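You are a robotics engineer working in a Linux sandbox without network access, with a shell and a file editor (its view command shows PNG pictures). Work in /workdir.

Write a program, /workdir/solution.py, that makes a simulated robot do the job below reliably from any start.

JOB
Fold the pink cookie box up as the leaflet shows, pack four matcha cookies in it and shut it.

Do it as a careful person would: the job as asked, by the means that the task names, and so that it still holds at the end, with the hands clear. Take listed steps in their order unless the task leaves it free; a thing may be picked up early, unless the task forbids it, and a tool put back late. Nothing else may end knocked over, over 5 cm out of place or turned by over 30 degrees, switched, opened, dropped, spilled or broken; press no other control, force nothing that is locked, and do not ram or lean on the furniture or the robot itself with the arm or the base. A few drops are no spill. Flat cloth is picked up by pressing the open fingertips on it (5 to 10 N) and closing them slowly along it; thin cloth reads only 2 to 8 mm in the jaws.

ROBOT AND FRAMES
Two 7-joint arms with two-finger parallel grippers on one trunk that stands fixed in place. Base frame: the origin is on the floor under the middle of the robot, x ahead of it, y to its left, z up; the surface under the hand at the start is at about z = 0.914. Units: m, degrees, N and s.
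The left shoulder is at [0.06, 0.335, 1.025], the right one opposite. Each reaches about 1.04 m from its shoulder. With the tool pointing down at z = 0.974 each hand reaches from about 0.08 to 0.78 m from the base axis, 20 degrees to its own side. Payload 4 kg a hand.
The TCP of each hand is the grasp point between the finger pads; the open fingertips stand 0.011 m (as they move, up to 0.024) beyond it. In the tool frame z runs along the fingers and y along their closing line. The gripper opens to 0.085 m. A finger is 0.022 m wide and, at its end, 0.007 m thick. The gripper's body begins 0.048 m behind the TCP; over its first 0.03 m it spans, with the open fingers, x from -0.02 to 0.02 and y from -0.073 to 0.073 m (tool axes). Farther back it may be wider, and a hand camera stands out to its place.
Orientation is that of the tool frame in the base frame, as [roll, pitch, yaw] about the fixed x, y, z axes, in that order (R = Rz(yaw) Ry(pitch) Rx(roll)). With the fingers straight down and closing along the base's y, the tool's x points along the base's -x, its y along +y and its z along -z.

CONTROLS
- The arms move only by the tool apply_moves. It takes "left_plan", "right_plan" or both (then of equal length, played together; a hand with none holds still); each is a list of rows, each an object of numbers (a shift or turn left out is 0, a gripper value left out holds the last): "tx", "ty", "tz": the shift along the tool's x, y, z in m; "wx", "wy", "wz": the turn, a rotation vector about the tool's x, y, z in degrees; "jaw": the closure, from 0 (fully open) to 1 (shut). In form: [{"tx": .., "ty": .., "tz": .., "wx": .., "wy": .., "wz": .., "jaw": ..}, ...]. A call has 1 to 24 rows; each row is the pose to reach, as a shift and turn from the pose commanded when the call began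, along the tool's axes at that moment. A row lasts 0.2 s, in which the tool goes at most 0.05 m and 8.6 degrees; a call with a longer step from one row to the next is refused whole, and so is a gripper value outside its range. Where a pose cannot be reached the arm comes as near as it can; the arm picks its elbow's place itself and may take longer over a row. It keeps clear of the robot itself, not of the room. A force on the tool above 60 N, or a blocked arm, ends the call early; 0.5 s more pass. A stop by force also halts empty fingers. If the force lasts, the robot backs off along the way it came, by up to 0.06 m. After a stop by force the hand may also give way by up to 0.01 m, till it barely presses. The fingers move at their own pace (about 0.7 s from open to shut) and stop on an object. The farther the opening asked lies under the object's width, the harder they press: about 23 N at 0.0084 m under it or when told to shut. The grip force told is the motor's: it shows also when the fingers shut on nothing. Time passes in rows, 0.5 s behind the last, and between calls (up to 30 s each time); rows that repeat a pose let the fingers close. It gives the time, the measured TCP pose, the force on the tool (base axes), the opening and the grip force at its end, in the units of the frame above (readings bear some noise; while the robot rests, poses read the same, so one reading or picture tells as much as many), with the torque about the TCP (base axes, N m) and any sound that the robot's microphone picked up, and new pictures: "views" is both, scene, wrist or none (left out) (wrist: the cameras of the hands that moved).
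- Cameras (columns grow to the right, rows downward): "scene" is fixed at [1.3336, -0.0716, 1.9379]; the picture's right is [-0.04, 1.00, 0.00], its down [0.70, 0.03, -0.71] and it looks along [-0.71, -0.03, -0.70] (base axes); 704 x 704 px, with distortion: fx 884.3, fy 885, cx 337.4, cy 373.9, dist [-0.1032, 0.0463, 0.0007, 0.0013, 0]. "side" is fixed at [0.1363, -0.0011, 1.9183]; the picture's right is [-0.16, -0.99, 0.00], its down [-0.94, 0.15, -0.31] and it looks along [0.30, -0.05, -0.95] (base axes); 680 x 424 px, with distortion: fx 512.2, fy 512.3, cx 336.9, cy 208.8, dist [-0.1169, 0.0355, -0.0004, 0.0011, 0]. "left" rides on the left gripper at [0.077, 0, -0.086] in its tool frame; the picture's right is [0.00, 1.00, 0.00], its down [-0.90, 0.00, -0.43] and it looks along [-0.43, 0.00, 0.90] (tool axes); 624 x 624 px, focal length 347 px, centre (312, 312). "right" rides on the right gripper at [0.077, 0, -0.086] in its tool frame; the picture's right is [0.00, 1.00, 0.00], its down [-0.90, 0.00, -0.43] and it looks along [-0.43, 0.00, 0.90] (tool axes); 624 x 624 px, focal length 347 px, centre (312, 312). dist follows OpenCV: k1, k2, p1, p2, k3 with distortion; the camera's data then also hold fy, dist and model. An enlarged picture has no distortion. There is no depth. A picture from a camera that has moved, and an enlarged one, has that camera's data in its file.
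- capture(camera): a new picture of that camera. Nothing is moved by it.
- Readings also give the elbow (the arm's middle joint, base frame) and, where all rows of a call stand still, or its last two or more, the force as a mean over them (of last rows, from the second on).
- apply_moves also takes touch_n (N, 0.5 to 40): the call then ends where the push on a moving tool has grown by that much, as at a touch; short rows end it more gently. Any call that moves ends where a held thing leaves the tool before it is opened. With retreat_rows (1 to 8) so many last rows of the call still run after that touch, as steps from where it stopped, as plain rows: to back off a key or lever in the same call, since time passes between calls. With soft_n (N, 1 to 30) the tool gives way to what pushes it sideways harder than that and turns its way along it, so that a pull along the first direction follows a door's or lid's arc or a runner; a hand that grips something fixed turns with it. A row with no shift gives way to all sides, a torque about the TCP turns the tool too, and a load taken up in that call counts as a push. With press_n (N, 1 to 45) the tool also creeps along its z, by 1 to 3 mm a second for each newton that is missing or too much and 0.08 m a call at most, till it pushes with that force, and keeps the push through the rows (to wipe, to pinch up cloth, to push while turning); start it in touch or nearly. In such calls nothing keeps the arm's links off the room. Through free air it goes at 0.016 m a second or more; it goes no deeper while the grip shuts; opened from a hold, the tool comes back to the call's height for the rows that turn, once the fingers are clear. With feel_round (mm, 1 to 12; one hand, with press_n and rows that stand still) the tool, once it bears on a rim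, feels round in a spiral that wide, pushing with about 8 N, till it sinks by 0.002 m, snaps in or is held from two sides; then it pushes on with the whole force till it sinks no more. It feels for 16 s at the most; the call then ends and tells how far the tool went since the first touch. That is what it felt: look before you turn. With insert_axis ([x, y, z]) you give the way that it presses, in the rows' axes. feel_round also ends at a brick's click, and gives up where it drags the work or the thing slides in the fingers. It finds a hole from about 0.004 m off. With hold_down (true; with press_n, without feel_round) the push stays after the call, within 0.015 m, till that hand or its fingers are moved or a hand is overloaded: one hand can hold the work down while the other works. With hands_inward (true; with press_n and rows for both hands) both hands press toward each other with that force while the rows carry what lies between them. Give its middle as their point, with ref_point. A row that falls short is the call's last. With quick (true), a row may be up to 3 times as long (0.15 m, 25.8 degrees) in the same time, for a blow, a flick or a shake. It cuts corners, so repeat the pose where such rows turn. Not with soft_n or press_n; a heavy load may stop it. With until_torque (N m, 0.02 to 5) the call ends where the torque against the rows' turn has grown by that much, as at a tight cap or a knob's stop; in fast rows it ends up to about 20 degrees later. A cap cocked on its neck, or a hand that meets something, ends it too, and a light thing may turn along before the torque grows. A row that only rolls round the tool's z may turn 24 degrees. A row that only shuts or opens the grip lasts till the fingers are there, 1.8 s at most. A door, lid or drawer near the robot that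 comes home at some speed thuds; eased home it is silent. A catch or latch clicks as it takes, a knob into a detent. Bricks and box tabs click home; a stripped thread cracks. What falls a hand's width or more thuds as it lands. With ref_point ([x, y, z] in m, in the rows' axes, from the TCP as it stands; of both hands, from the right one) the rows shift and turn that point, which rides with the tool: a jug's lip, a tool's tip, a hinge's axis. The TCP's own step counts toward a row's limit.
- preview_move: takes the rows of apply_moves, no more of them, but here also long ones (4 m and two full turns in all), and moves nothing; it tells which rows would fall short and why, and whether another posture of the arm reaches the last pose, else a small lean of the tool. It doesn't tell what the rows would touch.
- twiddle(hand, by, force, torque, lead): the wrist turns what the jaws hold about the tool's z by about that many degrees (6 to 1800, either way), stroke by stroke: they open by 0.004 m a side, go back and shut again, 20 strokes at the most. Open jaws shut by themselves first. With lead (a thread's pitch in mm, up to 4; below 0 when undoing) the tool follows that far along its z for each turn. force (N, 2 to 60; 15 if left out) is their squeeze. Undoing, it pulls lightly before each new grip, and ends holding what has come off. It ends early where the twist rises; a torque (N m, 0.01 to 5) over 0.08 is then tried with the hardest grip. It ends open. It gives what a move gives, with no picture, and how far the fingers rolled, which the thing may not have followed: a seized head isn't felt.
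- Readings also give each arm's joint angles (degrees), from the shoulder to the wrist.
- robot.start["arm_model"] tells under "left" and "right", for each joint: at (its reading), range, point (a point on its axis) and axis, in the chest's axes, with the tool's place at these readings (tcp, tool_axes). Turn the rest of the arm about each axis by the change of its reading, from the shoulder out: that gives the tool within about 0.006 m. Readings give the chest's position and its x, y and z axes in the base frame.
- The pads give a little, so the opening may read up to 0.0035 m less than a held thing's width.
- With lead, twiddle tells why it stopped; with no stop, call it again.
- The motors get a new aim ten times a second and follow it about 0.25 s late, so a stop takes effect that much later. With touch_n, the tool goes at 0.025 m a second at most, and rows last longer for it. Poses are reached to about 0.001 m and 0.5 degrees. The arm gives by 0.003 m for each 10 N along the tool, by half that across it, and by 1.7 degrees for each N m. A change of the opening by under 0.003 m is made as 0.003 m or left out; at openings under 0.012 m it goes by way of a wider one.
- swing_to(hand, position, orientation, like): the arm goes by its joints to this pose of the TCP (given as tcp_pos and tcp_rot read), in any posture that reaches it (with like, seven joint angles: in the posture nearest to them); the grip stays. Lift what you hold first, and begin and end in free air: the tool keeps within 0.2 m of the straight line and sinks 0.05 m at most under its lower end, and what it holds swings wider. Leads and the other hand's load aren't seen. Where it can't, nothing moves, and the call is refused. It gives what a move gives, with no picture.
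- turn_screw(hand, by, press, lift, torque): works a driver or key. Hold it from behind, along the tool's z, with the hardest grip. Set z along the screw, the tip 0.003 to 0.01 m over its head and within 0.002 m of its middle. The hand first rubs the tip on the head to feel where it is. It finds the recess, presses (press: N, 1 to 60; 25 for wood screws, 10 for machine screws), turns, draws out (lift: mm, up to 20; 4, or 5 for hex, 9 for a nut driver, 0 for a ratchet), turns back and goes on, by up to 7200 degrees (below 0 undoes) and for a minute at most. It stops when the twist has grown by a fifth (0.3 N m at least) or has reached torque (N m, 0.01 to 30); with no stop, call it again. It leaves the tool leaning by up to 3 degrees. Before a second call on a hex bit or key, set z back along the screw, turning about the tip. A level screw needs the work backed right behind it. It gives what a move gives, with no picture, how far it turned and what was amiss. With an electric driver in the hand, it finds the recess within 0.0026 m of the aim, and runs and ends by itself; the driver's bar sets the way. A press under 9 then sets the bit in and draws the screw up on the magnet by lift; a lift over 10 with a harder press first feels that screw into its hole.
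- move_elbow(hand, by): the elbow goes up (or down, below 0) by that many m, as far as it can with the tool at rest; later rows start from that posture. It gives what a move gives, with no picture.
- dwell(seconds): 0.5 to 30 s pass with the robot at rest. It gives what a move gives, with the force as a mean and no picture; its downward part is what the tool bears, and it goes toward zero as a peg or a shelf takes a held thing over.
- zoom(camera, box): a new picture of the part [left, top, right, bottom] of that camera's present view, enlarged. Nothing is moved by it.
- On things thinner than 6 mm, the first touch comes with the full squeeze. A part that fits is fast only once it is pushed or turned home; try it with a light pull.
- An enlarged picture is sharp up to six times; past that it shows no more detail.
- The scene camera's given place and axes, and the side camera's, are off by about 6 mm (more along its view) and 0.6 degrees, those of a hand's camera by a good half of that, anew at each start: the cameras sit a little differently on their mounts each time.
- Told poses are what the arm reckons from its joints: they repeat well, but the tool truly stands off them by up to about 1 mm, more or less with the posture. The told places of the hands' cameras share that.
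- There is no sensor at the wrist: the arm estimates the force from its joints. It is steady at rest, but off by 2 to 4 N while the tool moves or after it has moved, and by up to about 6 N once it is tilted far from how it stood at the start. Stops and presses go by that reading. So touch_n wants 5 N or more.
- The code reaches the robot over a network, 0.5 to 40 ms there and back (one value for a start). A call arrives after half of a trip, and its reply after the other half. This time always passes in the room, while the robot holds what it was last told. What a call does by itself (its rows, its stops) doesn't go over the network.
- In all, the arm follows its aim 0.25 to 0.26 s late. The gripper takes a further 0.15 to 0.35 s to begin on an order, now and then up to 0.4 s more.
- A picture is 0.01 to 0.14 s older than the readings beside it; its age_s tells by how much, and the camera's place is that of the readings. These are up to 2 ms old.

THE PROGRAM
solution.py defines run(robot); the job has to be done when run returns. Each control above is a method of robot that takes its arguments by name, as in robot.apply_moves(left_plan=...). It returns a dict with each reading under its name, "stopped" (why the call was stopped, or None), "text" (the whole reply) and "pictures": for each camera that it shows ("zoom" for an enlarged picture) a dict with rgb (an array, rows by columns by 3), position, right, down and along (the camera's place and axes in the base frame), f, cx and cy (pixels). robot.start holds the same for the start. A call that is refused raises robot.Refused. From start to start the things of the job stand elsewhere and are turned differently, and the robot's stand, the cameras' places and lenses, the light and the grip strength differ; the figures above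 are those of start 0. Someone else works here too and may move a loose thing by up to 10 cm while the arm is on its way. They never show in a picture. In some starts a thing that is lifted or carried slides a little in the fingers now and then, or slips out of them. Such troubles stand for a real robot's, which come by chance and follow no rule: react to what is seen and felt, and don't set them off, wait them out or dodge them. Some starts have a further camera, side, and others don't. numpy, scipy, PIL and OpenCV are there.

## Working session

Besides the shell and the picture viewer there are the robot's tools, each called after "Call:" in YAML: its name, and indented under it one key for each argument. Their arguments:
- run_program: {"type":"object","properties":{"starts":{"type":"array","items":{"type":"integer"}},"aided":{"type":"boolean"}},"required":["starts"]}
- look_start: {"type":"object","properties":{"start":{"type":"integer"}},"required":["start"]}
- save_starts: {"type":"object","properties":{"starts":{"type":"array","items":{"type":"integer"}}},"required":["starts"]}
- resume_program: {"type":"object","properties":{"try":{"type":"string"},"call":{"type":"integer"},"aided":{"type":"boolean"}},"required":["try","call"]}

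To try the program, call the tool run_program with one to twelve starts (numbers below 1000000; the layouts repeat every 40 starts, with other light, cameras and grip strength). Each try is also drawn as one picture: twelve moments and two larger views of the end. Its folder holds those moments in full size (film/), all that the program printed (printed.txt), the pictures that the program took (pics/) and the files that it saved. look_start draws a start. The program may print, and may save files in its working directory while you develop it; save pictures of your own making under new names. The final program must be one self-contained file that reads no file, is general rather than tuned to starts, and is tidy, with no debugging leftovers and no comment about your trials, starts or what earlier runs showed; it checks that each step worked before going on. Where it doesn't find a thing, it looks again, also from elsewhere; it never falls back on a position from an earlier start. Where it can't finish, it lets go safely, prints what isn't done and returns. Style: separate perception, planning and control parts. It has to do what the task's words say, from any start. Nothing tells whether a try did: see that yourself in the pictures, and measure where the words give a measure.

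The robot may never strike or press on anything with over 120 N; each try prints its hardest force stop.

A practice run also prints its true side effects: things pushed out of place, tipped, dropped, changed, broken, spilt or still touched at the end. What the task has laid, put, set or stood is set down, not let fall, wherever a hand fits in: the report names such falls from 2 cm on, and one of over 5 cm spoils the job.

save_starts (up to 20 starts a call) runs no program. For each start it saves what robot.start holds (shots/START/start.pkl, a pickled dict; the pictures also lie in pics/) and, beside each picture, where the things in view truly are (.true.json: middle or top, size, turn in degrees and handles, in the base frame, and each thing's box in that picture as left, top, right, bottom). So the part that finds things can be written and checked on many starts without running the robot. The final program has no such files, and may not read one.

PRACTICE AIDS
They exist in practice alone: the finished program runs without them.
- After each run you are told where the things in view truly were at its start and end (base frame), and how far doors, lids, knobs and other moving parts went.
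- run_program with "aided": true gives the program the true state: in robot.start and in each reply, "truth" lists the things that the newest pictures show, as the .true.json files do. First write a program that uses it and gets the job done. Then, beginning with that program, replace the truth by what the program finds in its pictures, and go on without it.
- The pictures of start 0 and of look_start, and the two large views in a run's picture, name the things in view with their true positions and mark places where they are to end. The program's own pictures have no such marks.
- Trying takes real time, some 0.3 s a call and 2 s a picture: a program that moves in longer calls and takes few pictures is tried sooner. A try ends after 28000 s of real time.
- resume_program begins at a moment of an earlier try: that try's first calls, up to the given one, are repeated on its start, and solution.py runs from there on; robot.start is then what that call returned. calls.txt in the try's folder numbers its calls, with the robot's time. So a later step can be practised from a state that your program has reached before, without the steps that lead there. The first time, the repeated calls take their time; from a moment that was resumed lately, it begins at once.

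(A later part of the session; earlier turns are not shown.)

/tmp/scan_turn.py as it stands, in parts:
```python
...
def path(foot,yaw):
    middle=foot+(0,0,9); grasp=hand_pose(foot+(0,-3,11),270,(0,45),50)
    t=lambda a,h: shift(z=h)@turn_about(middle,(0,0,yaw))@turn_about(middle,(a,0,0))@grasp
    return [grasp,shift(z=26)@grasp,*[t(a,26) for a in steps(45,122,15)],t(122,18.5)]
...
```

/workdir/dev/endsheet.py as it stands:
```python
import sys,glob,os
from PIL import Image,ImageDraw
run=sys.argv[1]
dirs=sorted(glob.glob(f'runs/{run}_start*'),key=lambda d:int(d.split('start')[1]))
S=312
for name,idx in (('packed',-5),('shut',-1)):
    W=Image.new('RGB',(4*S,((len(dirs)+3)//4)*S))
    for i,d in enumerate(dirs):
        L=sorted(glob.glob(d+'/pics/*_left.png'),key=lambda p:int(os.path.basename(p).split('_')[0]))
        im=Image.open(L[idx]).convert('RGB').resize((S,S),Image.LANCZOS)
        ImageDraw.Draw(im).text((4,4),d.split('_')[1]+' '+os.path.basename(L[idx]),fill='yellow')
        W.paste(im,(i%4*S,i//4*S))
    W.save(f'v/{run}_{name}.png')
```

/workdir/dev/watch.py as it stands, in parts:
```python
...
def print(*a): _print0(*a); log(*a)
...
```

View /workdir/v/067_packed.png

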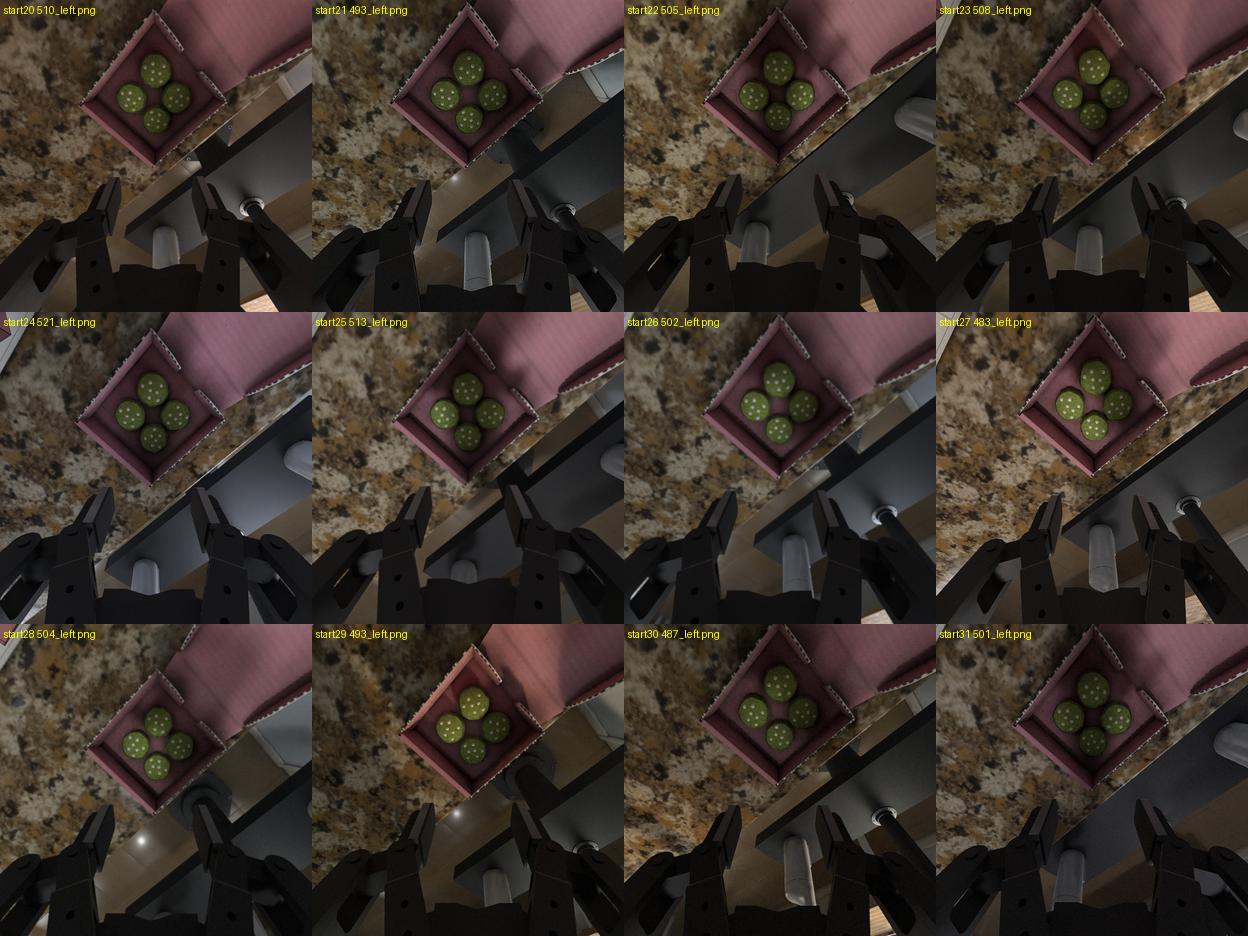

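View /workdir/v/067_shut.png

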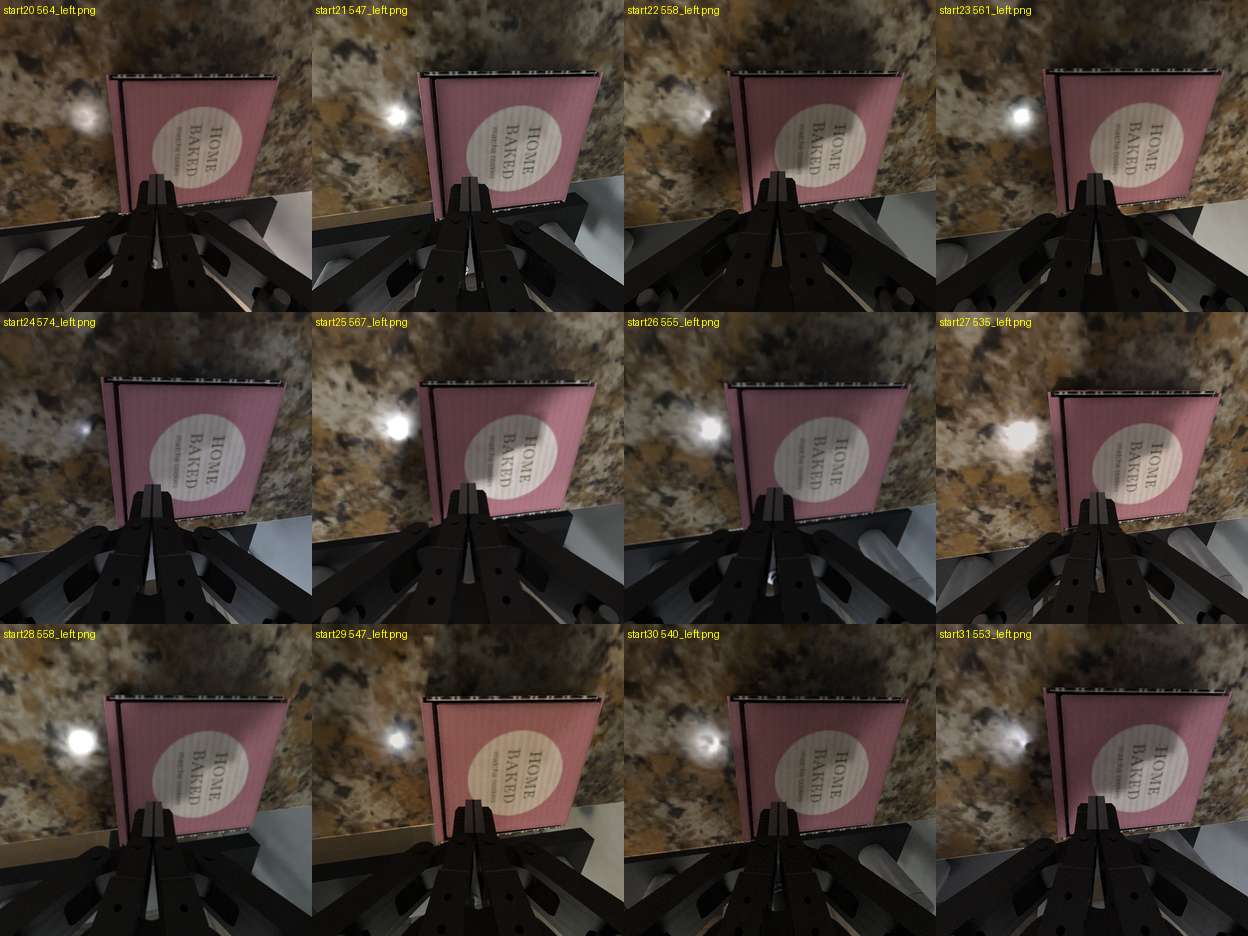

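Call:
run_program:
  starts: [32,33,34,35,36,37,38,39]
  aided: false

```text
start 32: the program ran to its end; ended at 801 s after 541 calls; force stops 0; side effects: none; picture: runs/068_start32/film.png
truly, at the start (base frame, m): pink cookie box middle [0.589, -0.165, 0.915], turned -164.0 degrees; matcha cookie middle [0.518, 0.152, 0.923], turned -109.0 degrees; pink cookie box inside top [0.59, -0.167, 0.917], turned -164.0 degrees; matcha cookie middle [0.546, 0.072, 0.923], turned -20.0 degrees; matcha cookie middle [0.624, 0.107, 0.923], turned 68.0 degrees; matcha cookie middle [0.715, 0.093, 0.923], turned 94.0 degrees; pink cookie box right front ear middle [0.462, -0.09, 0.915], turned to -0.0 degrees (shut 90.0, open 0.0); pink cookie box right side middle [0.492, -0.193, 0.915], turned to -0.0 degrees (shut 90.0, open 0.0); pink cookie box front wall middle [0.56, -0.062, 0.915], turned to -0.0 degrees (shut 90.0, open 0.0); pink cookie box wall top middle [0.552, -0.035, 0.915], turned to -0.0 degrees (shut 90.0, open 0.0); pink cookie box inner wall middle [0.544, -0.008, 0.915], turned to 0.0 degrees (shut 90.0, open 0.0); pink cookie box right back ear middle [0.521, -0.295, 0.915], turned to 0.0 degrees (shut 90.0, open 0.0); pink cookie box back wall middle [0.619, -0.268, 0.915], turned to -0.0 degrees (shut 90.0, open 0.0); pink cookie box left front ear middle [0.657, -0.034, 0.915], turned to -0.0 degrees (shut 90.0, open 0.0); pink cookie box right lid wing middle [0.56, -0.393, 0.915], turned to 0.0 degrees (shut 90.0, open 0.0); pink cookie box left side middle [0.687, -0.137, 0.915], turned to -0.0 degrees (shut 90.0, open 0.0)
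truly, at the end (base frame, m): pink cookie box middle [0.494, -0.108, 0.915], turned -179.0 degrees; pink cookie box inside top [0.494, -0.11, 0.917], turned -179.0 degrees; pink cookie box back wall middle [0.495, -0.191, 0.941], turned to 87.6 degrees (shut 90.0, open 0.0); pink cookie box right lid wing middle [0.425, -0.113, 0.945], turned to 96.6 degrees (shut 90.0, open 0.0); pink cookie box left back ear middle [0.544, -0.186, 0.941], turned to 89.4 degrees (shut 90.0, open 0.0); pink cookie box right side middle [0.418, -0.109, 0.941], turned to 89.5 degrees (shut 90.0, open 0.0); pink cookie box lid middle [0.494, -0.115, 0.964], turned to 93.6 degrees (shut 90.0, open 0.0); pink cookie box left lid wing middle [0.565, -0.112, 0.945], turned to 95.3 degrees (shut 90.0, open 0.0); pink cookie box left side middle [0.571, -0.107, 0.941], turned to 89.5 degrees (shut 90.0, open 0.0); pink cookie box wall top middle [0.493, -0.03, 0.966], turned to 86.9 degrees (shut 90.0, open 0.0); pink cookie box lid flap middle [0.493, -0.038, 0.942], turned to 86.1 degrees (shut 90.0, open 0.0); pink cookie box inner wall middle [0.493, -0.034, 0.941], turned to 92.2 degrees (shut 90.0, open 0.0)
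truly, parts that move: pink cookie box right front ear turns from 90 (shut) to 0 (open) degrees: -0 at the start, -25.5 to 151.9 on the way, 89.6 at the end; pink cookie box right side turns from 90 (shut) to 0 (open) degrees: -0 at the start, -0 to 145.3 on the way, 89.5 at the end; pink cookie box front wall turns from 90 (shut) to 0 (open) degrees: -0 at the start, -0 to 90.6 on the way, 89.4 at the end; pink cookie box wall top turns from 90 (shut) to 0 (open) degrees: -0 at the start, -0 to 98.2 on the way, 86.9 at the end; pink cookie box inner wall turns from 90 (shut) to 0 (open) degrees: 0 at the start, 0 to 109.3 on the way, 92.2 at the end; pink cookie box right back ear turns from 90 (shut) to 0 (open) degrees: 0 at the start, -25.4 to 156.7 on the way, 90.1 at the end; pink cookie box back wall turns from 90 (shut) to 0 (open) degrees: -0 at the start, -0.4 to 90.5 on the way, 87.6 at the end; pink cookie box left front ear turns from 90 (shut) to 0 (open) degrees: -0 at the start, -27.7 to 147.6 on the way, 89.6 at the end
The box is folded, packed with four cookies and shut.

start 33: the program ran to its end; ended at 783 s after 526 calls; force stops 0; side effects: none; picture: runs/068_start33/film.png
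truly, at the start (base frame, m): pink cookie box middle [0.579, -0.094, 0.915], turned 166.0 degrees; matcha cookie middle [0.501, 0.204, 0.923], turned -14.0 degrees; pink cookie box inside top [0.579, -0.095, 0.917], turned 166.0 degrees; matcha cookie middle [0.591, 0.223, 0.923], turned 75.0 degrees; matcha cookie middle [0.448, 0.122, 0.923], turned -102.0 degrees; matcha cookie middle [0.697, 0.176, 0.923], turned 85.0 degrees; pink cookie box right side middle [0.481, -0.07, 0.915], turned to -0.0 degrees (shut 90.0, open 0.0); pink cookie box right back ear middle [0.456, -0.173, 0.915], turned to 0.0 degrees (shut 90.0, open 0.0); pink cookie box right front ear middle [0.506, 0.035, 0.915], turned to -0.0 degrees (shut 90.0, open 0.0); pink cookie box back wall middle [0.554, -0.197, 0.915], turned to -0.0 degrees (shut 90.0, open 0.0); pink cookie box right lid wing middle [0.441, -0.278, 0.915], turned to 0.0 degrees (shut 90.0, open 0.0); pink cookie box front wall middle [0.605, 0.01, 0.915], turned to -0.0 degrees (shut 90.0, open 0.0); pink cookie box wall top middle [0.611, 0.038, 0.915], turned to -0.0 degrees (shut 90.0, open 0.0); pink cookie box inner wall middle [0.618, 0.065, 0.915], turned to 0.0 degrees (shut 90.0, open 0.0); pink cookie box lid middle [0.53, -0.296, 0.915], turned to 0.0 degrees (shut 90.0, open 0.0); pink cookie box left side middle [0.678, -0.118, 0.915], turned to -0.0 degrees (shut 90.0, open 0.0)
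truly, at the end (base frame, m): pink cookie box middle [0.506, -0.072, 0.915], turned -180.0 degrees; pink cookie box back wall middle [0.507, -0.155, 0.941], turned to 87.6 degrees (shut 90.0, open 0.0); pink cookie box right lid wing middle [0.437, -0.077, 0.945], turned to 97.3 degrees (shut 90.0, open 0.0); pink cookie box right side middle [0.429, -0.073, 0.941], turned to 89.7 degrees (shut 90.0, open 0.0); pink cookie box left back ear middle [0.555, -0.15, 0.941], turned to 89.6 degrees (shut 90.0, open 0.0); pink cookie box lid middle [0.506, -0.079, 0.964], turned to 93.5 degrees (shut 90.0, open 0.0); pink cookie box left lid wing middle [0.576, -0.076, 0.945], turned to 95.5 degrees (shut 90.0, open 0.0); pink cookie box left side middle [0.583, -0.071, 0.941], turned to 89.4 degrees (shut 90.0, open 0.0); pink cookie box wall top middle [0.505, 0.006, 0.966], turned to 83.9 degrees (shut 90.0, open 0.0); pink cookie box lid flap middle [0.505, -0.002, 0.942], turned to 86.2 degrees (shut 90.0, open 0.0)
truly, parts that move: pink cookie box right side turns from 90 (shut) to 0 (open) degrees: -0 at the start, -0 to 145.3 on the way, 89.7 at the end; pink cookie box right back ear turns from 90 (shut) to 0 (open) degrees: 0 at the start, -25.4 to 156.3 on the way, 90.1 at the end; pink cookie box right front ear turns from 90 (shut) to 0 (open) degrees: -0 at the start, -25.5 to 153.7 on the way, 89.6 at the end; pink cookie box back wall turns from 90 (shut) to 0 (open) degrees: -0 at the start, -0.1 to 90.5 on the way, 87.6 at the end; pink cookie box right lid wing turns from 90 (shut) to 0 (open) degrees: 0 at the start, 0 to 167.3 on the way, 97.3 at the end; pink cookie box front wall turns from 90 (shut) to 0 (open) degrees: -0 at the start, -0 to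 90.6 on the way, 89.5 at the end; pink cookie box wall top turns from 90 (shut) to 0 (open) degrees: -0 at the start, -0 to 98.1 on the way, 83.9 at the end; pink cookie box inner wall turns from 90 (shut) to 0 (open) degrees: 0 at the start, 0 to 109.5 on the way, 95.2 at the end
The box is folded, packed with four cookies and shut.

start 34: the program ran to its end; ended at 777 s after 531 calls; force stops 0; side effects: none; picture: runs/068_start34/film.png
truly, at the start (base frame, m): pink cookie box middle [0.42, -0.119, 0.915], turned -165.0 degrees; matcha cookie middle [0.582, 0.145, 0.923], turned 116.0 degrees; pink cookie box inside top [0.42, -0.121, 0.917], turned -165.0 degrees; matcha cookie middle [0.403, 0.133, 0.923], turned -2.0 degrees; matcha cookie middle [0.496, 0.205, 0.923], turned 30.0 degrees; matcha cookie middle [0.366, 0.204, 0.923], turned -83.0 degrees; pink cookie box back wall middle [0.448, -0.222, 0.915], turned to -0.0 degrees (shut 90.0, open 0.0); pink cookie box left side middle [0.518, -0.092, 0.915], turned to -0.0 degrees (shut 90.0, open 0.0); pink cookie box right side middle [0.322, -0.146, 0.915], turned to -0.0 degrees (shut 90.0, open 0.0); pink cookie box left back ear middle [0.546, -0.195, 0.915], turned to 0.0 degrees (shut 90.0, open 0.0); pink cookie box right back ear middle [0.35, -0.248, 0.915], turned to 0.0 degrees (shut 90.0, open 0.0); pink cookie box front wall middle [0.392, -0.016, 0.915], turned to -0.0 degrees (shut 90.0, open 0.0); pink cookie box wall top middle [0.384, 0.012, 0.915], turned to -0.0 degrees (shut 90.0, open 0.0); pink cookie box left front ear middle [0.49, 0.011, 0.915], turned to -0.0 degrees (shut 90.0, open 0.0); pink cookie box right front ear middle [0.294, -0.042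, 0.915], turned to -0.0 degrees (shut 90.0, open 0.0); pink cookie box lid middle [0.475, -0.32, 0.915], turned to 0.0 degrees (shut 90.0, open 0.0)
truly, at the end (base frame, m): pink cookie box middle [0.457, -0.098, 0.915], turned 180.0 degrees; pink cookie box back wall middle [0.456, -0.181, 0.941], turned to 87.6 degrees (shut 90.0, open 0.0); pink cookie box left back ear middle [0.505, -0.177, 0.941], turned to 89.5 degrees (shut 90.0, open 0.0); pink cookie box right lid wing middle [0.387, -0.102, 0.945], turned to 96.8 degrees (shut 90.0, open 0.0); pink cookie box lid middle [0.456, -0.105, 0.964], turned to 93.3 degrees (shut 90.0, open 0.0); pink cookie box right side middle [0.38, -0.098, 0.941], turned to 89.4 degrees (shut 90.0, open 0.0); white rose middle [0.702, 0.536, 0.93], turned -103.0 degrees; white rose middle [0.726, 0.572, 0.942], turned -143.0 degrees; pink cookie box left lid wing middle [0.527, -0.103, 0.945], turned to 95.9 degrees (shut 90.0, open 0.0); white rose middle [0.719, 0.499, 0.93], turned -99.0 degrees; pink cookie box left side middle [0.533, -0.099, 0.941], turned to 89.4 degrees (shut 90.0, open 0.0); pink cookie box wall top middle [0.457, -0.02, 0.966], turned to 87.4 degrees (shut 90.0, open 0.0); white rose middle [0.744, 0.523, 0.93], turned -96.0 degrees; pink cookie box lid flap middle [0.457, -0.028, 0.943], turned to 86.4 degrees (shut 90.0, open 0.0); pink cookie box inner wall middle [0.457, -0.023, 0.941], turned to 91.8 degrees (shut 90.0, open 0.0); white rose middle [0.762, 0.569, 0.943], turned -64.0 degrees
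truly, parts that move: pink cookie box back wall turns from 90 (shut) to 0 (open) degrees: -0 at the start, -0.1 to 90.5 on the way, 87.6 at the end; pink cookie box left side turns from 90 (shut) to 0 (open) degrees: -0 at the start, -0 to 145.2 on the way, 89.4 at the end; pink cookie box right side turns from 90 (shut) to 0 (open) degrees: -0 at the start, -0 to 145.5 on the way, 89.4 at the end; pink cookie box left back ear turns from 90 (shut) to 0 (open) degrees: 0 at the start, -25.1 to 156.7 on the way, 89.5 at the end; pink cookie box right back ear turns from 90 (shut) to 0 (open) degrees: 0 at the start, -26.2 to 155.6 on the way, 90 at the end; pink cookie box front wall turns from 90 (shut) to 0 (open) degrees: -0 at the start, -0 to 90.6 on the way, 89.4 at the end; pink cookie box wall top turns from 90 (shut) to 0 (open) degrees: -0 at the start, -0 to 98.3 on the way, 87.4 at the end; pink cookie box left front ear turns from 90 (shut) to 0 (open) degrees: -0 at the start, -25.1 to 150.1 on the way, 89.6 at the end
The box is folded, packed with four cookies and shut.

start 35: the program ran to its end; ended at 795 s after 534 calls; force stops 0; side effects: none; picture: runs/068_start35/film.png
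truly, at the start (base frame, m): pink cookie box middle [0.578, -0.13, 0.915], turned 167.0 degrees; matcha cookie middle [0.401, -0.002, 0.923], turned -23.0 degrees; pink cookie box inside top [0.578, -0.132, 0.917], turned 167.0 degrees; matcha cookie middle [0.529, 0.226, 0.923], turned -79.0 degrees; matcha cookie middle [0.443, 0.144, 0.923], turned 21.0 degrees; matcha cookie middle [0.631, 0.211, 0.923], turned 148.0 degrees; pink cookie box right front ear middle [0.502, -0.003, 0.915], turned to -0.0 degrees (shut 90.0, open 0.0); pink cookie box right side middle [0.479, -0.108, 0.915], turned to -0.0 degrees (shut 90.0, open 0.0); pink cookie box right back ear middle [0.456, -0.212, 0.916], turned to 0.0 degrees (shut 90.0, open 0.0); pink cookie box inner wall middle [0.613, 0.029, 0.915], turned to -0.0 degrees (shut 90.0, open 0.0); pink cookie box wall top middle [0.607, 0.002, 0.915], turned to -0.0 degrees (shut 90.0, open 0.0); pink cookie box front wall middle [0.601, -0.026, 0.915], turned to -0.0 degrees (shut 90.0, open 0.0); pink cookie box right lid wing middle [0.443, -0.317, 0.915], turned to 0.0 degrees (shut 90.0, open 0.0); pink cookie box back wall middle [0.555, -0.235, 0.915], turned to -0.0 degrees (shut 90.0, open 0.0); white rose middle [0.769, 0.449, 0.93], turned -99.0 degrees; white rose middle [0.752, 0.486, 0.93], turned -103.0 degrees
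truly, at the end (base frame, m): pink cookie box middle [0.482, -0.148, 0.915], turned 180.0 degrees; pink cookie box back wall middle [0.481, -0.231, 0.941], turned to 87.6 degrees (shut 90.0, open 0.0); pink cookie box left back ear middle [0.53, -0.227, 0.941], turned to 89.4 degrees (shut 90.0, open 0.0); pink cookie box right lid wing middle [0.412, -0.152, 0.945], turned to 96.9 degrees (shut 90.0, open 0.0); pink cookie box right side middle [0.405, -0.148, 0.941], turned to 89.5 degrees (shut 90.0, open 0.0); pink cookie box lid middle [0.482, -0.156, 0.964], turned to 93.5 degrees (shut 90.0, open 0.0); pink cookie box left lid wing middle [0.551, -0.153, 0.945], turned to 96.5 degrees (shut 90.0, open 0.0); pink cookie box left side middle [0.558, -0.149, 0.941], turned to 89.5 degrees (shut 90.0, open 0.0); white rose middle [0.752, 0.486, 0.93], turned -103.0 degrees; pink cookie box wall top middle [0.482, -0.07, 0.966], turned to 81.9 degrees (shut 90.0, open 0.0); white rose middle [0.776, 0.522, 0.942], turned -143.0 degrees; pink cookie box lid flap middle [0.482, -0.078, 0.942], turned to 86.2 degrees (shut 90.0, open 0.0); pink cookie box inner wall middle [0.482, -0.074, 0.942], turned to 97.2 degrees (shut 90.0, open 0.0); pink cookie box front wall middle [0.482, -0.067, 0.941], turned to 89.5 degrees (shut 90.0, open 0.0)
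truly, parts that move: pink cookie box right front ear turns from 90 (shut) to 0 (open) degrees: -0 at the start, -25.2 to 148.6 on the way, 89.6 at the end; pink cookie box right side turns from 90 (shut) to 0 (open) degrees: -0 at the start, -0 to 145.2 on the way, 89.5 at the end; pink cookie box right back ear turns from 90 (shut) to 0 (open) degrees: 0 at the start, -25.2 to 156.3 on the way, 90.1 at the end; pink cookie box inner wall turns from 90 (shut) to 0 (open) degrees: -0 at the start, -0 to 110.1 on the way, 97.2 at the end; pink cookie box wall top turns from 90 (shut) to 0 (open) degrees: -0 at the start, -0 to 98.2 on the way, 81.9 at the end; pink cookie box front wall turns from 90 (shut) to 0 (open) degrees: -0 at the start, -0 to 90.6 on the way, 89.5 at the end; pink cookie box right lid wing turns from 90 (shut) to 0 (open) degrees: 0 at the start, 0 to 166.5 on the way, 96.9 at the end; pink cookie box back wall turns from 90 (shut) to 0 (open) degrees: -0 at the start, -0.2 to 90.5 on the way, 87.6 at the end
The box is folded, packed with four cookies and shut.

start 36: the program ran to its end; ended at 800 s after 542 calls; force stops 0; side effects: none; picture: runs/068_start36/film.png
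truly, at the start (base frame, m): pink cookie box middle [0.45, -0.007, 0.915], turned -176.0 degrees; matcha cookie middle [0.66, 0.188, 0.923], turned 108.0 degrees; pink cookie box inside top [0.45, -0.009, 0.917], turned -176.0 degrees; matcha cookie middle [0.577, 0.231, 0.923], turned 77.0 degrees; matcha cookie middle [0.485, 0.304, 0.923], turned -69.0 degrees; matcha cookie middle [0.496, 0.222, 0.923], turned -20.0 degrees; pink cookie box right side middle [0.348, -0.015, 0.915], turned to -0.0 degrees (shut 90.0, open 0.0); pink cookie box right back ear middle [0.357, -0.12, 0.915], turned to 0.0 degrees (shut 90.0, open 0.0); pink cookie box right front ear middle [0.341, 0.093, 0.915], turned to -0.0 degrees (shut 90.0, open 0.0); pink cookie box back wall middle [0.458, -0.113, 0.915], turned to -0.0 degrees (shut 90.0, open 0.0); pink cookie box front wall middle [0.442, 0.1, 0.915], turned to -0.0 degrees (shut 90.0, open 0.0); pink cookie box wall top middle [0.44, 0.128, 0.915], turned to -0.0 degrees (shut 90.0, open 0.0); pink cookie box left side middle [0.551, 0.001, 0.915], turned to -0.0 degrees (shut 90.0, open 0.0); pink cookie box inner wall middle [0.438, 0.156, 0.915], turned to 0.0 degrees (shut 90.0, open 0.0); pink cookie box left back ear middle [0.559, -0.105, 0.915], turned to 0.0 degrees (shut 90.0, open 0.0); pink cookie box right lid wing middle [0.375, -0.225, 0.915], turned to 0.0 degrees (shut 90.0, open 0.0)
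truly, at the end (base frame, m): pink cookie box middle [0.483, 0.011, 0.915], turned -180.0 degrees; pink cookie box back wall middle [0.484, -0.072, 0.941], turned to 87.5 degrees (shut 90.0, open 0.0); pink cookie box wall top middle [0.483, 0.09, 0.966], turned to 89.0 degrees (shut 90.0, open 0.0); pink cookie box left back ear middle [0.532, -0.067, 0.941], turned to 89.5 degrees (shut 90.0, open 0.0); pink cookie box front wall middle [0.483, 0.093, 0.941], turned to 89.4 degrees (shut 90.0, open 0.0); pink cookie box inner wall middle [0.483, 0.086, 0.941], turned to 90.2 degrees (shut 90.0, open 0.0); pink cookie box lid flap middle [0.483, 0.081, 0.943], turned to 86.6 degrees (shut 90.0, open 0.0); pink cookie box right lid wing middle [0.413, 0.007, 0.945], turned to 96.5 degrees (shut 90.0, open 0.0); white rose middle [0.752, 0.586, 0.93], turned -103.0 degrees; pink cookie box right side middle [0.406, 0.011, 0.941], turned to 89.4 degrees (shut 90.0, open 0.0); pink cookie box lid middle [0.483, 0.004, 0.965], turned to 93.1 degrees (shut 90.0, open 0.0); pink cookie box left front ear middle [0.53, 0.09, 0.941], turned to 89.6 degrees (shut 90.0, open 0.0); white rose middle [0.776, 0.622, 0.942], turned -143.0 degrees; white rose middle [0.769, 0.549, 0.93], turned -99.0 degrees
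truly, parts that move: pink cookie box right side turns from 90 (shut) to 0 (open) degrees: -0 at the start, -0 to 145.7 on the way, 89.4 at the end; pink cookie box right back ear turns from 90 (shut) to 0 (open) degrees: 0 at the start, -26.7 to 162.3 on the way, 93.3 at the end; pink cookie box right front ear turns from 90 (shut) to 0 (open) degrees: -0 at the start, -26.8 to 150 on the way, 89.6 at the end; pink cookie box back wall turns from 90 (shut) to 0 (open) degrees: -0 at the start, -0.1 to 90.5 on the way, 87.5 at the end; pink cookie box front wall turns from 90 (shut) to 0 (open) degrees: -0 at the start, -0 to 90.5 on the way, 89.4 at the end; pink cookie box wall top turns from 90 (shut) to 0 (open) degrees: -0 at the start, -0 to 98.2 on the way, 89 at the end; pink cookie box left side turns from 90 (shut) to 0 (open) degrees: -0 at the start, -0 to 145.6 on the way, 89.4 at the end; pink cookie box inner wall turns from 90 (shut) to 0 (open) degrees: 0 at the start, 0 to 108.8 on the way, 90.2 at the end
The box is folded, packed with four cookies and shut.

start 37: the program ran to its end; ended at 797 s after 533 calls; force stops 0; side effects: none; picture: runs/068_start37/film.png
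truly, at the start (base frame, m): pink cookie box middle [0.459, -0.22, 0.915], turned 145.0 degrees; matcha cookie middle [0.437, 0.164, 0.923], turned -80.0 degrees; pink cookie box inside top [0.458, -0.222, 0.917], turned 145.0 degrees; matcha cookie middle [0.521, 0.045, 0.923], turned 74.0 degrees; matcha cookie middle [0.555, 0.124, 0.923], turned 103.0 degrees; matcha cookie middle [0.396, 0.009, 0.923], turned -2.0 degrees; pink cookie box right side middle [0.376, -0.161, 0.915], turned to -0.0 degrees (shut 90.0, open 0.0); pink cookie box right front ear middle [0.438, -0.074, 0.915], turned to -0.0 degrees (shut 90.0, open 0.0); pink cookie box front wall middle [0.521, -0.133, 0.915], turned to -0.0 degrees (shut 90.0, open 0.0); pink cookie box wall top middle [0.537, -0.11, 0.915], turned to -0.0 degrees (shut 90.0, open 0.0); pink cookie box right back ear middle [0.314, -0.248, 0.915], turned to 0.0 degrees (shut 90.0, open 0.0); pink cookie box back wall middle [0.397, -0.307, 0.915], turned to -0.0 degrees (shut 90.0, open 0.0); pink cookie box inner wall middle [0.553, -0.087, 0.915], turned to -0.0 degrees (shut 90.0, open 0.0); pink cookie box left side middle [0.542, -0.279, 0.915], turned to -0.0 degrees (shut 90.0, open 0.0); pink cookie box left front ear middle [0.604, -0.191, 0.915], turned to -0.0 degrees (shut 90.0, open 0.0); pink cookie box left back ear middle [0.48, -0.366, 0.915], turned to 0.0 degrees (shut 90.0, open 0.0)
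truly, at the end (base frame, m): pink cookie box middle [0.454, -0.138, 0.915], turned -180.0 degrees; pink cookie box back wall middle [0.455, -0.22, 0.941], turned to 87.6 degrees (shut 90.0, open 0.0); pink cookie box left back ear middle [0.503, -0.216, 0.941], turned to 89.4 degrees (shut 90.0, open 0.0); pink cookie box right lid wing middle [0.385, -0.142, 0.945], turned to 97.8 degrees (shut 90.0, open 0.0); pink cookie box lid middle [0.454, -0.145, 0.964], turned to 93.5 degrees (shut 90.0, open 0.0); pink cookie box right side middle [0.377, -0.138, 0.941], turned to 89.7 degrees (shut 90.0, open 0.0); pink cookie box left lid wing middle [0.524, -0.141, 0.945], turned to 97.0 degrees (shut 90.0, open 0.0); white rose middle [0.702, 0.436, 0.93], turned -103.0 degrees; white rose middle [0.726, 0.472, 0.942], turned -143.0 degrees; pink cookie box left side middle [0.531, -0.137, 0.941], turned to 89.7 degrees (shut 90.0, open 0.0); pink cookie box wall top middle [0.454, -0.059, 0.966], turned to 85.0 degrees (shut 90.0, open 0.0); pink cookie box lid flap middle [0.454, -0.067, 0.942], turned to 86.3 degrees (shut 90.0, open 0.0); pink cookie box inner wall middle [0.454, -0.063, 0.941], turned to 94.2 degrees (shut 90.0, open 0.0); pink cookie box front wall middle [0.454, -0.056, 0.941], turned to 89.4 degrees (shut 90.0, open 0.0); white rose middle [0.719, 0.399, 0.93], turned -99.0 degrees
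truly, parts that move: pink cookie box right side turns from 90 (shut) to 0 (open) degrees: -0 at the start, -0 to 146.8 on the way, 89.7 at the end; pink cookie box right front ear turns from 90 (shut) to 0 (open) degrees: -0 at the start, -28 to 150.4 on the way, 89.6 at the end; pink cookie box front wall turns from 90 (shut) to 0 (open) degrees: -0 at the start, -0 to 90.6 on the way, 89.4 at the end; pink cookie box wall top turns from 90 (shut) to 0 (open) degrees: -0 at the start, -0 to 98.3 on the way, 85 at the end; pink cookie box right back ear turns from 90 (shut) to 0 (open) degrees: 0 at the start, -27.9 to 157.4 on the way, 90.4 at the end; pink cookie box back wall turns from 90 (shut) to 0 (open) degrees: -0 at the start, -0.1 to 90.5 on the way, 87.6 at the end; pink cookie box inner wall turns from 90 (shut) to 0 (open) degrees: -0 at the start, -0 to 109.4 on the way, 94.2 at the end; pink cookie box left side turns from 90 (shut) to 0 (open) degrees: -0 at the start, -0 to 146.7 on the way, 89.7 at the end
The box is folded, packed with four cookies and shut.

start 38: the program ran to its end; ended at 787 s after 534 calls; force stops 0; side effects: none; picture: runs/068_start38/film.png
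truly, at the start (base frame, m): pink cookie box middle [0.55, -0.176, 0.915], turned -153.0 degrees; matcha cookie middle [0.657, 0.161, 0.923], turned 141.0 degrees; pink cookie box inside top [0.551, -0.177, 0.917], turned -153.0 degrees; matcha cookie middle [0.466, 0.065, 0.923], turned -104.0 degrees; matcha cookie middle [0.546, 0.072, 0.923], turned -20.0 degrees; matcha cookie middle [0.626, 0.072, 0.923], turned 50.0 degrees; pink cookie box right front ear middle [0.411, -0.125, 0.915], turned to -0.0 degrees (shut 90.0, open 0.0); pink cookie box right side middle [0.459, -0.221, 0.915], turned to -0.0 degrees (shut 90.0, open 0.0); pink cookie box front wall middle [0.502, -0.08, 0.915], turned to -0.0 degrees (shut 90.0, open 0.0); pink cookie box wall top middle [0.49, -0.055, 0.915], turned to -0.0 degrees (shut 90.0, open 0.0); pink cookie box inner wall middle [0.477, -0.03, 0.915], turned to 0.0 degrees (shut 90.0, open 0.0); pink cookie box right back ear middle [0.507, -0.316, 0.915], turned to 0.0 degrees (shut 90.0, open 0.0); pink cookie box left front ear middle [0.593, -0.034, 0.915], turned to -0.0 degrees (shut 90.0, open 0.0); pink cookie box back wall middle [0.598, -0.271, 0.915], turned to -0.0 degrees (shut 90.0, open 0.0); pink cookie box left side middle [0.641, -0.13, 0.915], turned to -0.0 degrees (shut 90.0, open 0.0); pink cookie box right lid wing middle [0.563, -0.406, 0.915], turned to 0.0 degrees (shut 90.0, open 0.0)
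truly, at the end (base frame, m): pink cookie box middle [0.5, -0.11, 0.915], turned -180.0 degrees; pink cookie box back wall middle [0.501, -0.193, 0.941], turned to 87.6 degrees (shut 90.0, open 0.0); pink cookie box right lid wing middle [0.43, -0.115, 0.945], turned to 96.2 degrees (shut 90.0, open 0.0); pink cookie box left back ear middle [0.549, -0.189, 0.941], turned to 89.5 degrees (shut 90.0, open 0.0); pink cookie box right side middle [0.424, -0.111, 0.941], turned to 89.7 degrees (shut 90.0, open 0.0); pink cookie box lid middle [0.5, -0.117, 0.964], turned to 93.4 degrees (shut 90.0, open 0.0); pink cookie box left lid wing middle [0.571, -0.114, 0.945], turned to 94.6 degrees (shut 90.0, open 0.0); pink cookie box left side middle [0.577, -0.11, 0.941], turned to 89.4 degrees (shut 90.0, open 0.0); pink cookie box wall top middle [0.5, -0.032, 0.966], turned to 87.8 degrees (shut 90.0, open 0.0); pink cookie box lid flap middle [0.5, -0.04, 0.942], turned to 86.3 degrees (shut 90.0, open 0.0); pink cookie box inner wall middle [0.5, -0.036, 0.941], turned to 91.3 degrees (shut 90.0, open 0.0)
truly, parts that move: pink cookie box right front ear turns from 90 (shut) to 0 (open) degrees: -0 at the start, -25.8 to 149.4 on the way, 89.6 at the end; pink cookie box right side turns from 90 (shut) to 0 (open) degrees: -0 at the start, -0 to 145.4 on the way, 89.7 at the end; pink cookie box front wall turns from 90 (shut) to 0 (open) degrees: -0 at the start, -0 to 90.6 on the way, 89.4 at the end; pink cookie box wall top turns from 90 (shut) to 0 (open) degrees: -0 at the start, -0 to 98.2 on the way, 87.8 at the end; pink cookie box inner wall turns from 90 (shut) to 0 (open) degrees: 0 at the start, 0 to 110 on the way, 91.3 at the end; pink cookie box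 right back ear turns from 90 (shut) to 0 (open) degrees: 0 at the start, -25.8 to 157.3 on the way, 90.4 at the end; pink cookie box left front ear turns from 90 (shut) to 0 (open) degrees: -0 at the start, -27.4 to 150.2 on the way, 89.6 at the end; pink cookie box back wall turns from 90 (shut) to 0 (open) degrees: -0 at the start, -0.2 to 90.5 on the way, 87.6 at the end
The box is folded, packed with four cookies and shut.

start 39: the program ran to its end; ended at 785 s after 536 calls; force stops 0; side effects: none; picture: runs/068_start39/film.png
truly, at the start (base frame, m): pink cookie box middle [0.465, -0.139, 0.915], turned 161.0 degrees; matcha cookie middle [0.516, 0.178, 0.923], turned 70.0 degrees; pink cookie box inside top [0.464, -0.141, 0.917], turned 161.0 degrees; matcha cookie middle [0.353, 0.106, 0.923], turned -80.0 degrees; matcha cookie middle [0.437, 0.166, 0.923], turned -5.0 degrees; matcha cookie middle [0.598, 0.122, 0.923], turned 114.0 degrees; pink cookie box right side middle [0.369, -0.105, 0.915], turned to -0.0 degrees (shut 90.0, open 0.0); pink cookie box right back ear middle [0.333, -0.205, 0.915], turned to 0.0 degrees (shut 90.0, open 0.0); pink cookie box right front ear middle [0.405, -0.004, 0.915], turned to -0.0 degrees (shut 90.0, open 0.0); pink cookie box back wall middle [0.429, -0.24, 0.915], turned to -0.0 degrees (shut 90.0, open 0.0); pink cookie box front wall middle [0.5, -0.038, 0.915], turned to -0.0 degrees (shut 90.0, open 0.0); pink cookie box wall top middle [0.51, -0.012, 0.915], turned to -0.0 degrees (shut 90.0, open 0.0); pink cookie box right lid wing middle [0.308, -0.308, 0.915], turned to 0.0 degrees (shut 90.0, open 0.0); pink cookie box inner wall middle [0.519, 0.015, 0.915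], turned to 0.0 degrees (shut 90.0, open 0.0); pink cookie box left side middle [0.56, -0.173, 0.915], turned to -0.0 degrees (shut 90.0, open 0.0); pink cookie box lid middle [0.395, -0.335, 0.915], turned to 0.0 degrees (shut 90.0, open 0.0)
truly, at the end (base frame, m): pink cookie box middle [0.451, -0.112, 0.915], turned -179.0 degrees; pink cookie box back wall middle [0.452, -0.195, 0.941], turned to 87.6 degrees (shut 90.0, open 0.0); pink cookie box left back ear middle [0.501, -0.19, 0.941], turned to 89.5 degrees (shut 90.0, open 0.0); pink cookie box right lid wing middle [0.382, -0.117, 0.945], turned to 96.7 degrees (shut 90.0, open 0.0); pink cookie box lid middle [0.451, -0.119, 0.964], turned to 93.3 degrees (shut 90.0, open 0.0); pink cookie box right side middle [0.375, -0.113, 0.941], turned to 89.7 degrees (shut 90.0, open 0.0); white rose middle [0.702, 0.486, 0.93], turned -103.0 degrees; white rose middle [0.726, 0.522, 0.942], turned -143.0 degrees; pink cookie box left lid wing middle [0.522, -0.116, 0.945], turned to 95.5 degrees (shut 90.0, open 0.0); pink cookie box left side middle [0.528, -0.111, 0.941], turned to 89.4 degrees (shut 90.0, open 0.0); white rose middle [0.719, 0.449, 0.93], turned -99.0 degrees; pink cookie box wall top middle [0.45, -0.034, 0.966], turned to 88.9 degrees (shut 90.0, open 0.0); pink cookie box lid flap middle [0.45, -0.042, 0.943], turned to 86.4 degrees (shut 90.0, open 0.0); pink cookie box inner wall middle [0.45, -0.038, 0.941], turned to 90.3 degrees (shut 90.0, open 0.0); pink cookie box front wall middle [0.45, -0.03, 0.941], turned to 89.4 degrees (shut 90.0, open 0.0); white rose middle [0.762, 0.519, 0.943], turned -64.0 degrees
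truly, parts that move: pink cookie box right side turns from 90 (shut) to 0 (open) degrees: -0 at the start, -0 to 145.6 on the way, 89.7 at the end; pink cookie box right back ear turns from 90 (shut) to 0 (open) degrees: 0 at the start, -26.3 to 156.7 on the way, 90 at the end; pink cookie box right front ear turns from 90 (shut) to 0 (open) degrees: -0 at the start, -26.4 to 149.9 on the way, 89.6 at the end; pink cookie box back wall turns from 90 (shut) to 0 (open) degrees: -0 at the start, -0.5 to 90.5 on the way, 87.6 at the end; pink cookie box front wall turns from 90 (shut) to 0 (open) degrees: -0 at the start, -0 to 90.5 on the way, 89.4 at the end; pink cookie box wall top turns from 90 (shut) to 0 (open) degrees: -0 at the start, -0 to 98.2 on the way, 88.9 at the end; pink cookie box right lid wing turns from 90 (shut) to 0 (open) degrees: 0 at the start, 0 to 166.1 on the way, 96.7 at the end; pink cookie box inner wall turns from 90 (shut) to 0 (open) degrees: 0 at the start, 0 to 108.8 on the way, 90.3 at the end
The box is folded, packed with four cookies and shut.
```

```bash
cd /workdir && python3 dev/endsheet.py 068 && python3 - <<'E'
from PIL import Image
a,b=Image.open('v/068_packed.png'),Image.open('v/068_shut.png')
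W=Image.new('RGB',(a.width,a.height+b.height));W.paste(a,(0,0));W.paste(b,(0,a.height));W.save('v/068_both.png')
E
python3 - <<'E'
# Per try: order of hand-camera pictures, to see where steps were repeated.
import glob,os,json,numpy as np
for d in sorted(glob.glob('/workdir/runs/06[78]_start*')):
    P=sorted(glob.glob(d+'/pics/*.json'),key=lambda p:int(os.path.basename(p).split('_')[0]))
    s=''
    for i,p in enumerate(P):
        c=os.path.basename(p)[:-5].split('_')[1]
        nxt=os.path.basename(P[i+1])[:-5].split('_')[1] if i+1<len(P) else ''
        if c in('left','right'): s+=c[0].upper() if nxt in('scene','side') else c[0]
    print(os.path.basename(d),len(s),s)
E
md5sum solution.py runs/068_start39/solution.py runs/067_start20/solution.py
```

```text
067_start20 74 LrlRRRRLLLLRRRRRLRRRRRRRRLLLLLLLLLLRRRLLLRRRRRRRRRRRLllLLllLLllLLllLLLRLLL
067_start21 74 LrlRRRRLLLLRRRRRLRRRRRRRRLLLLLLLLLLRRRLLLRRRRRRRRRRRLllLLllLLllLLllLLLRLLL
067_start22 74 LrlRRRRLLLLRRRRRLRRRRRRRRLLLLLLLLLLRRRLLLRRRRRRRRRRRLllLLllLLllLLllLLLRLLL
067_start23 77 LrlRRRRLLLLRRRRRLRRRRRRRRLLLLLLLLLLRRRLLLRRRRRRRRRRRLllLLllLLllLLllLllLLLRLLL
067_start24 79 LrlRRRRLLLLlRRRRRRLRRRRRRRRLLLLLLLLLLRRRLLLRRRRRRRRRRRLllLLllLllLLllLLllLLLRLLL
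067_start25 76 LrlRRRRLLLLRRRRRLRRRRRRRRLLLLLLLLLLRRRLLLRRRRRRRRRRRLllLLllLLllLLlLllLLLRLLL
067_start26 74 LrlRRRRLLLLRRRRRLRRRRRRRRLLLLLLLLLLRRRLLLRRRRRRRRRRRLllLLllLLllLLllLLLRLLL
067_start27 74 LrlRRRRLLLLRRRRRLRRRRRRRRLLLLLLLLLLRRRLLLRRRRRRRRRRRLllLLllLLllLLllLLLRLLL
067_start28 74 LrlRRRRLLLLRRRRRLRRRRRRRRLLLLLLLLLLLLRLLLRRRRRRRRRRRLllLLllLLllLLllLLLRLLL
067_start29 74 LrlRRRRLLLLRRRRRLRRRRRRRRLLLLLLLLLLRRRLLLRRRRRRRRRRRLllLLllLLllLLllLLLRLLL
067_start30 74 LrlRRRRLLLLRRRRRLRRRRRRRRLLLLLLLLLLRRRLLLRRRRRRRRRRRLllLLllLLllLLllLLLRLLL
067_start31 75 LrlRRRRLLLLRRRRRLRRRRRRRRLLLLLLLLLLLRRRLLLRRRRRRRRRRRLllLLllLLllLLllLLLRLLL
068_start32 76 LrlRRRRLLLLRRRRRLRRRRRRRRLLLLLLLLLLRRRLLLRRRRRRRRRRRLllLLlLllLLllLLllLLLRLLL
068_start33 74 LrlRRRRLLLLRRRRRLRRRRRRRRLLLLLLLLLLRRRLLLRRRRRRRRRRRLllLLllLLllLLllLLLRLLL
068_start34 75 LrlRRRRLLLLRRRRRLRRRRRRRRLLLLLLLLLLRLLLRRRRRRRRRRRLllLllLLllLLllLLllLLLRLLL
068_start35 74 LrlRRRRLLLLRRRRRLRRRRRRRRLLLLLLLLLLRRRLLLRRRRRRRRRRRLllLLllLLllLLllLLLRLLL
068_start36 76 LrlRRRRLLLLRRRRRLRRRRRRRRLLLLLLLLLLLLRRRLLLRRRRRRRRRRRLllLLllLLllLLllLLLRLLL
068_start37 74 LrlRRRRLLLLRRRRRLRRRRRRRRLLLLLLLLLLRRRLLLRRRRRRRRRRRLllLLllLLllLLllLLLRLLL
068_start38 74 LrlRRRRLLLLRRRRRLRRRRRRRRLLLLLLLLLLRRRLLLRRRRRRRRRRRLllLLllLLllLLllLLLRLLL
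068_start39 74 LrlRRRRLLLLRRRRRLRRRRRRRRLLLLLLLLLLRRRLLLRRRRRRRRRRRLllLLllLLllLLllLLLRLLL
0fe9759ef8048c964eeadd115917b739  solution.py
0fe9759ef8048c964eeadd115917b739  runs/068_start39/solution.py
0fe9759ef8048c964eeadd115917b739  runs/067_start20/solution.py
```

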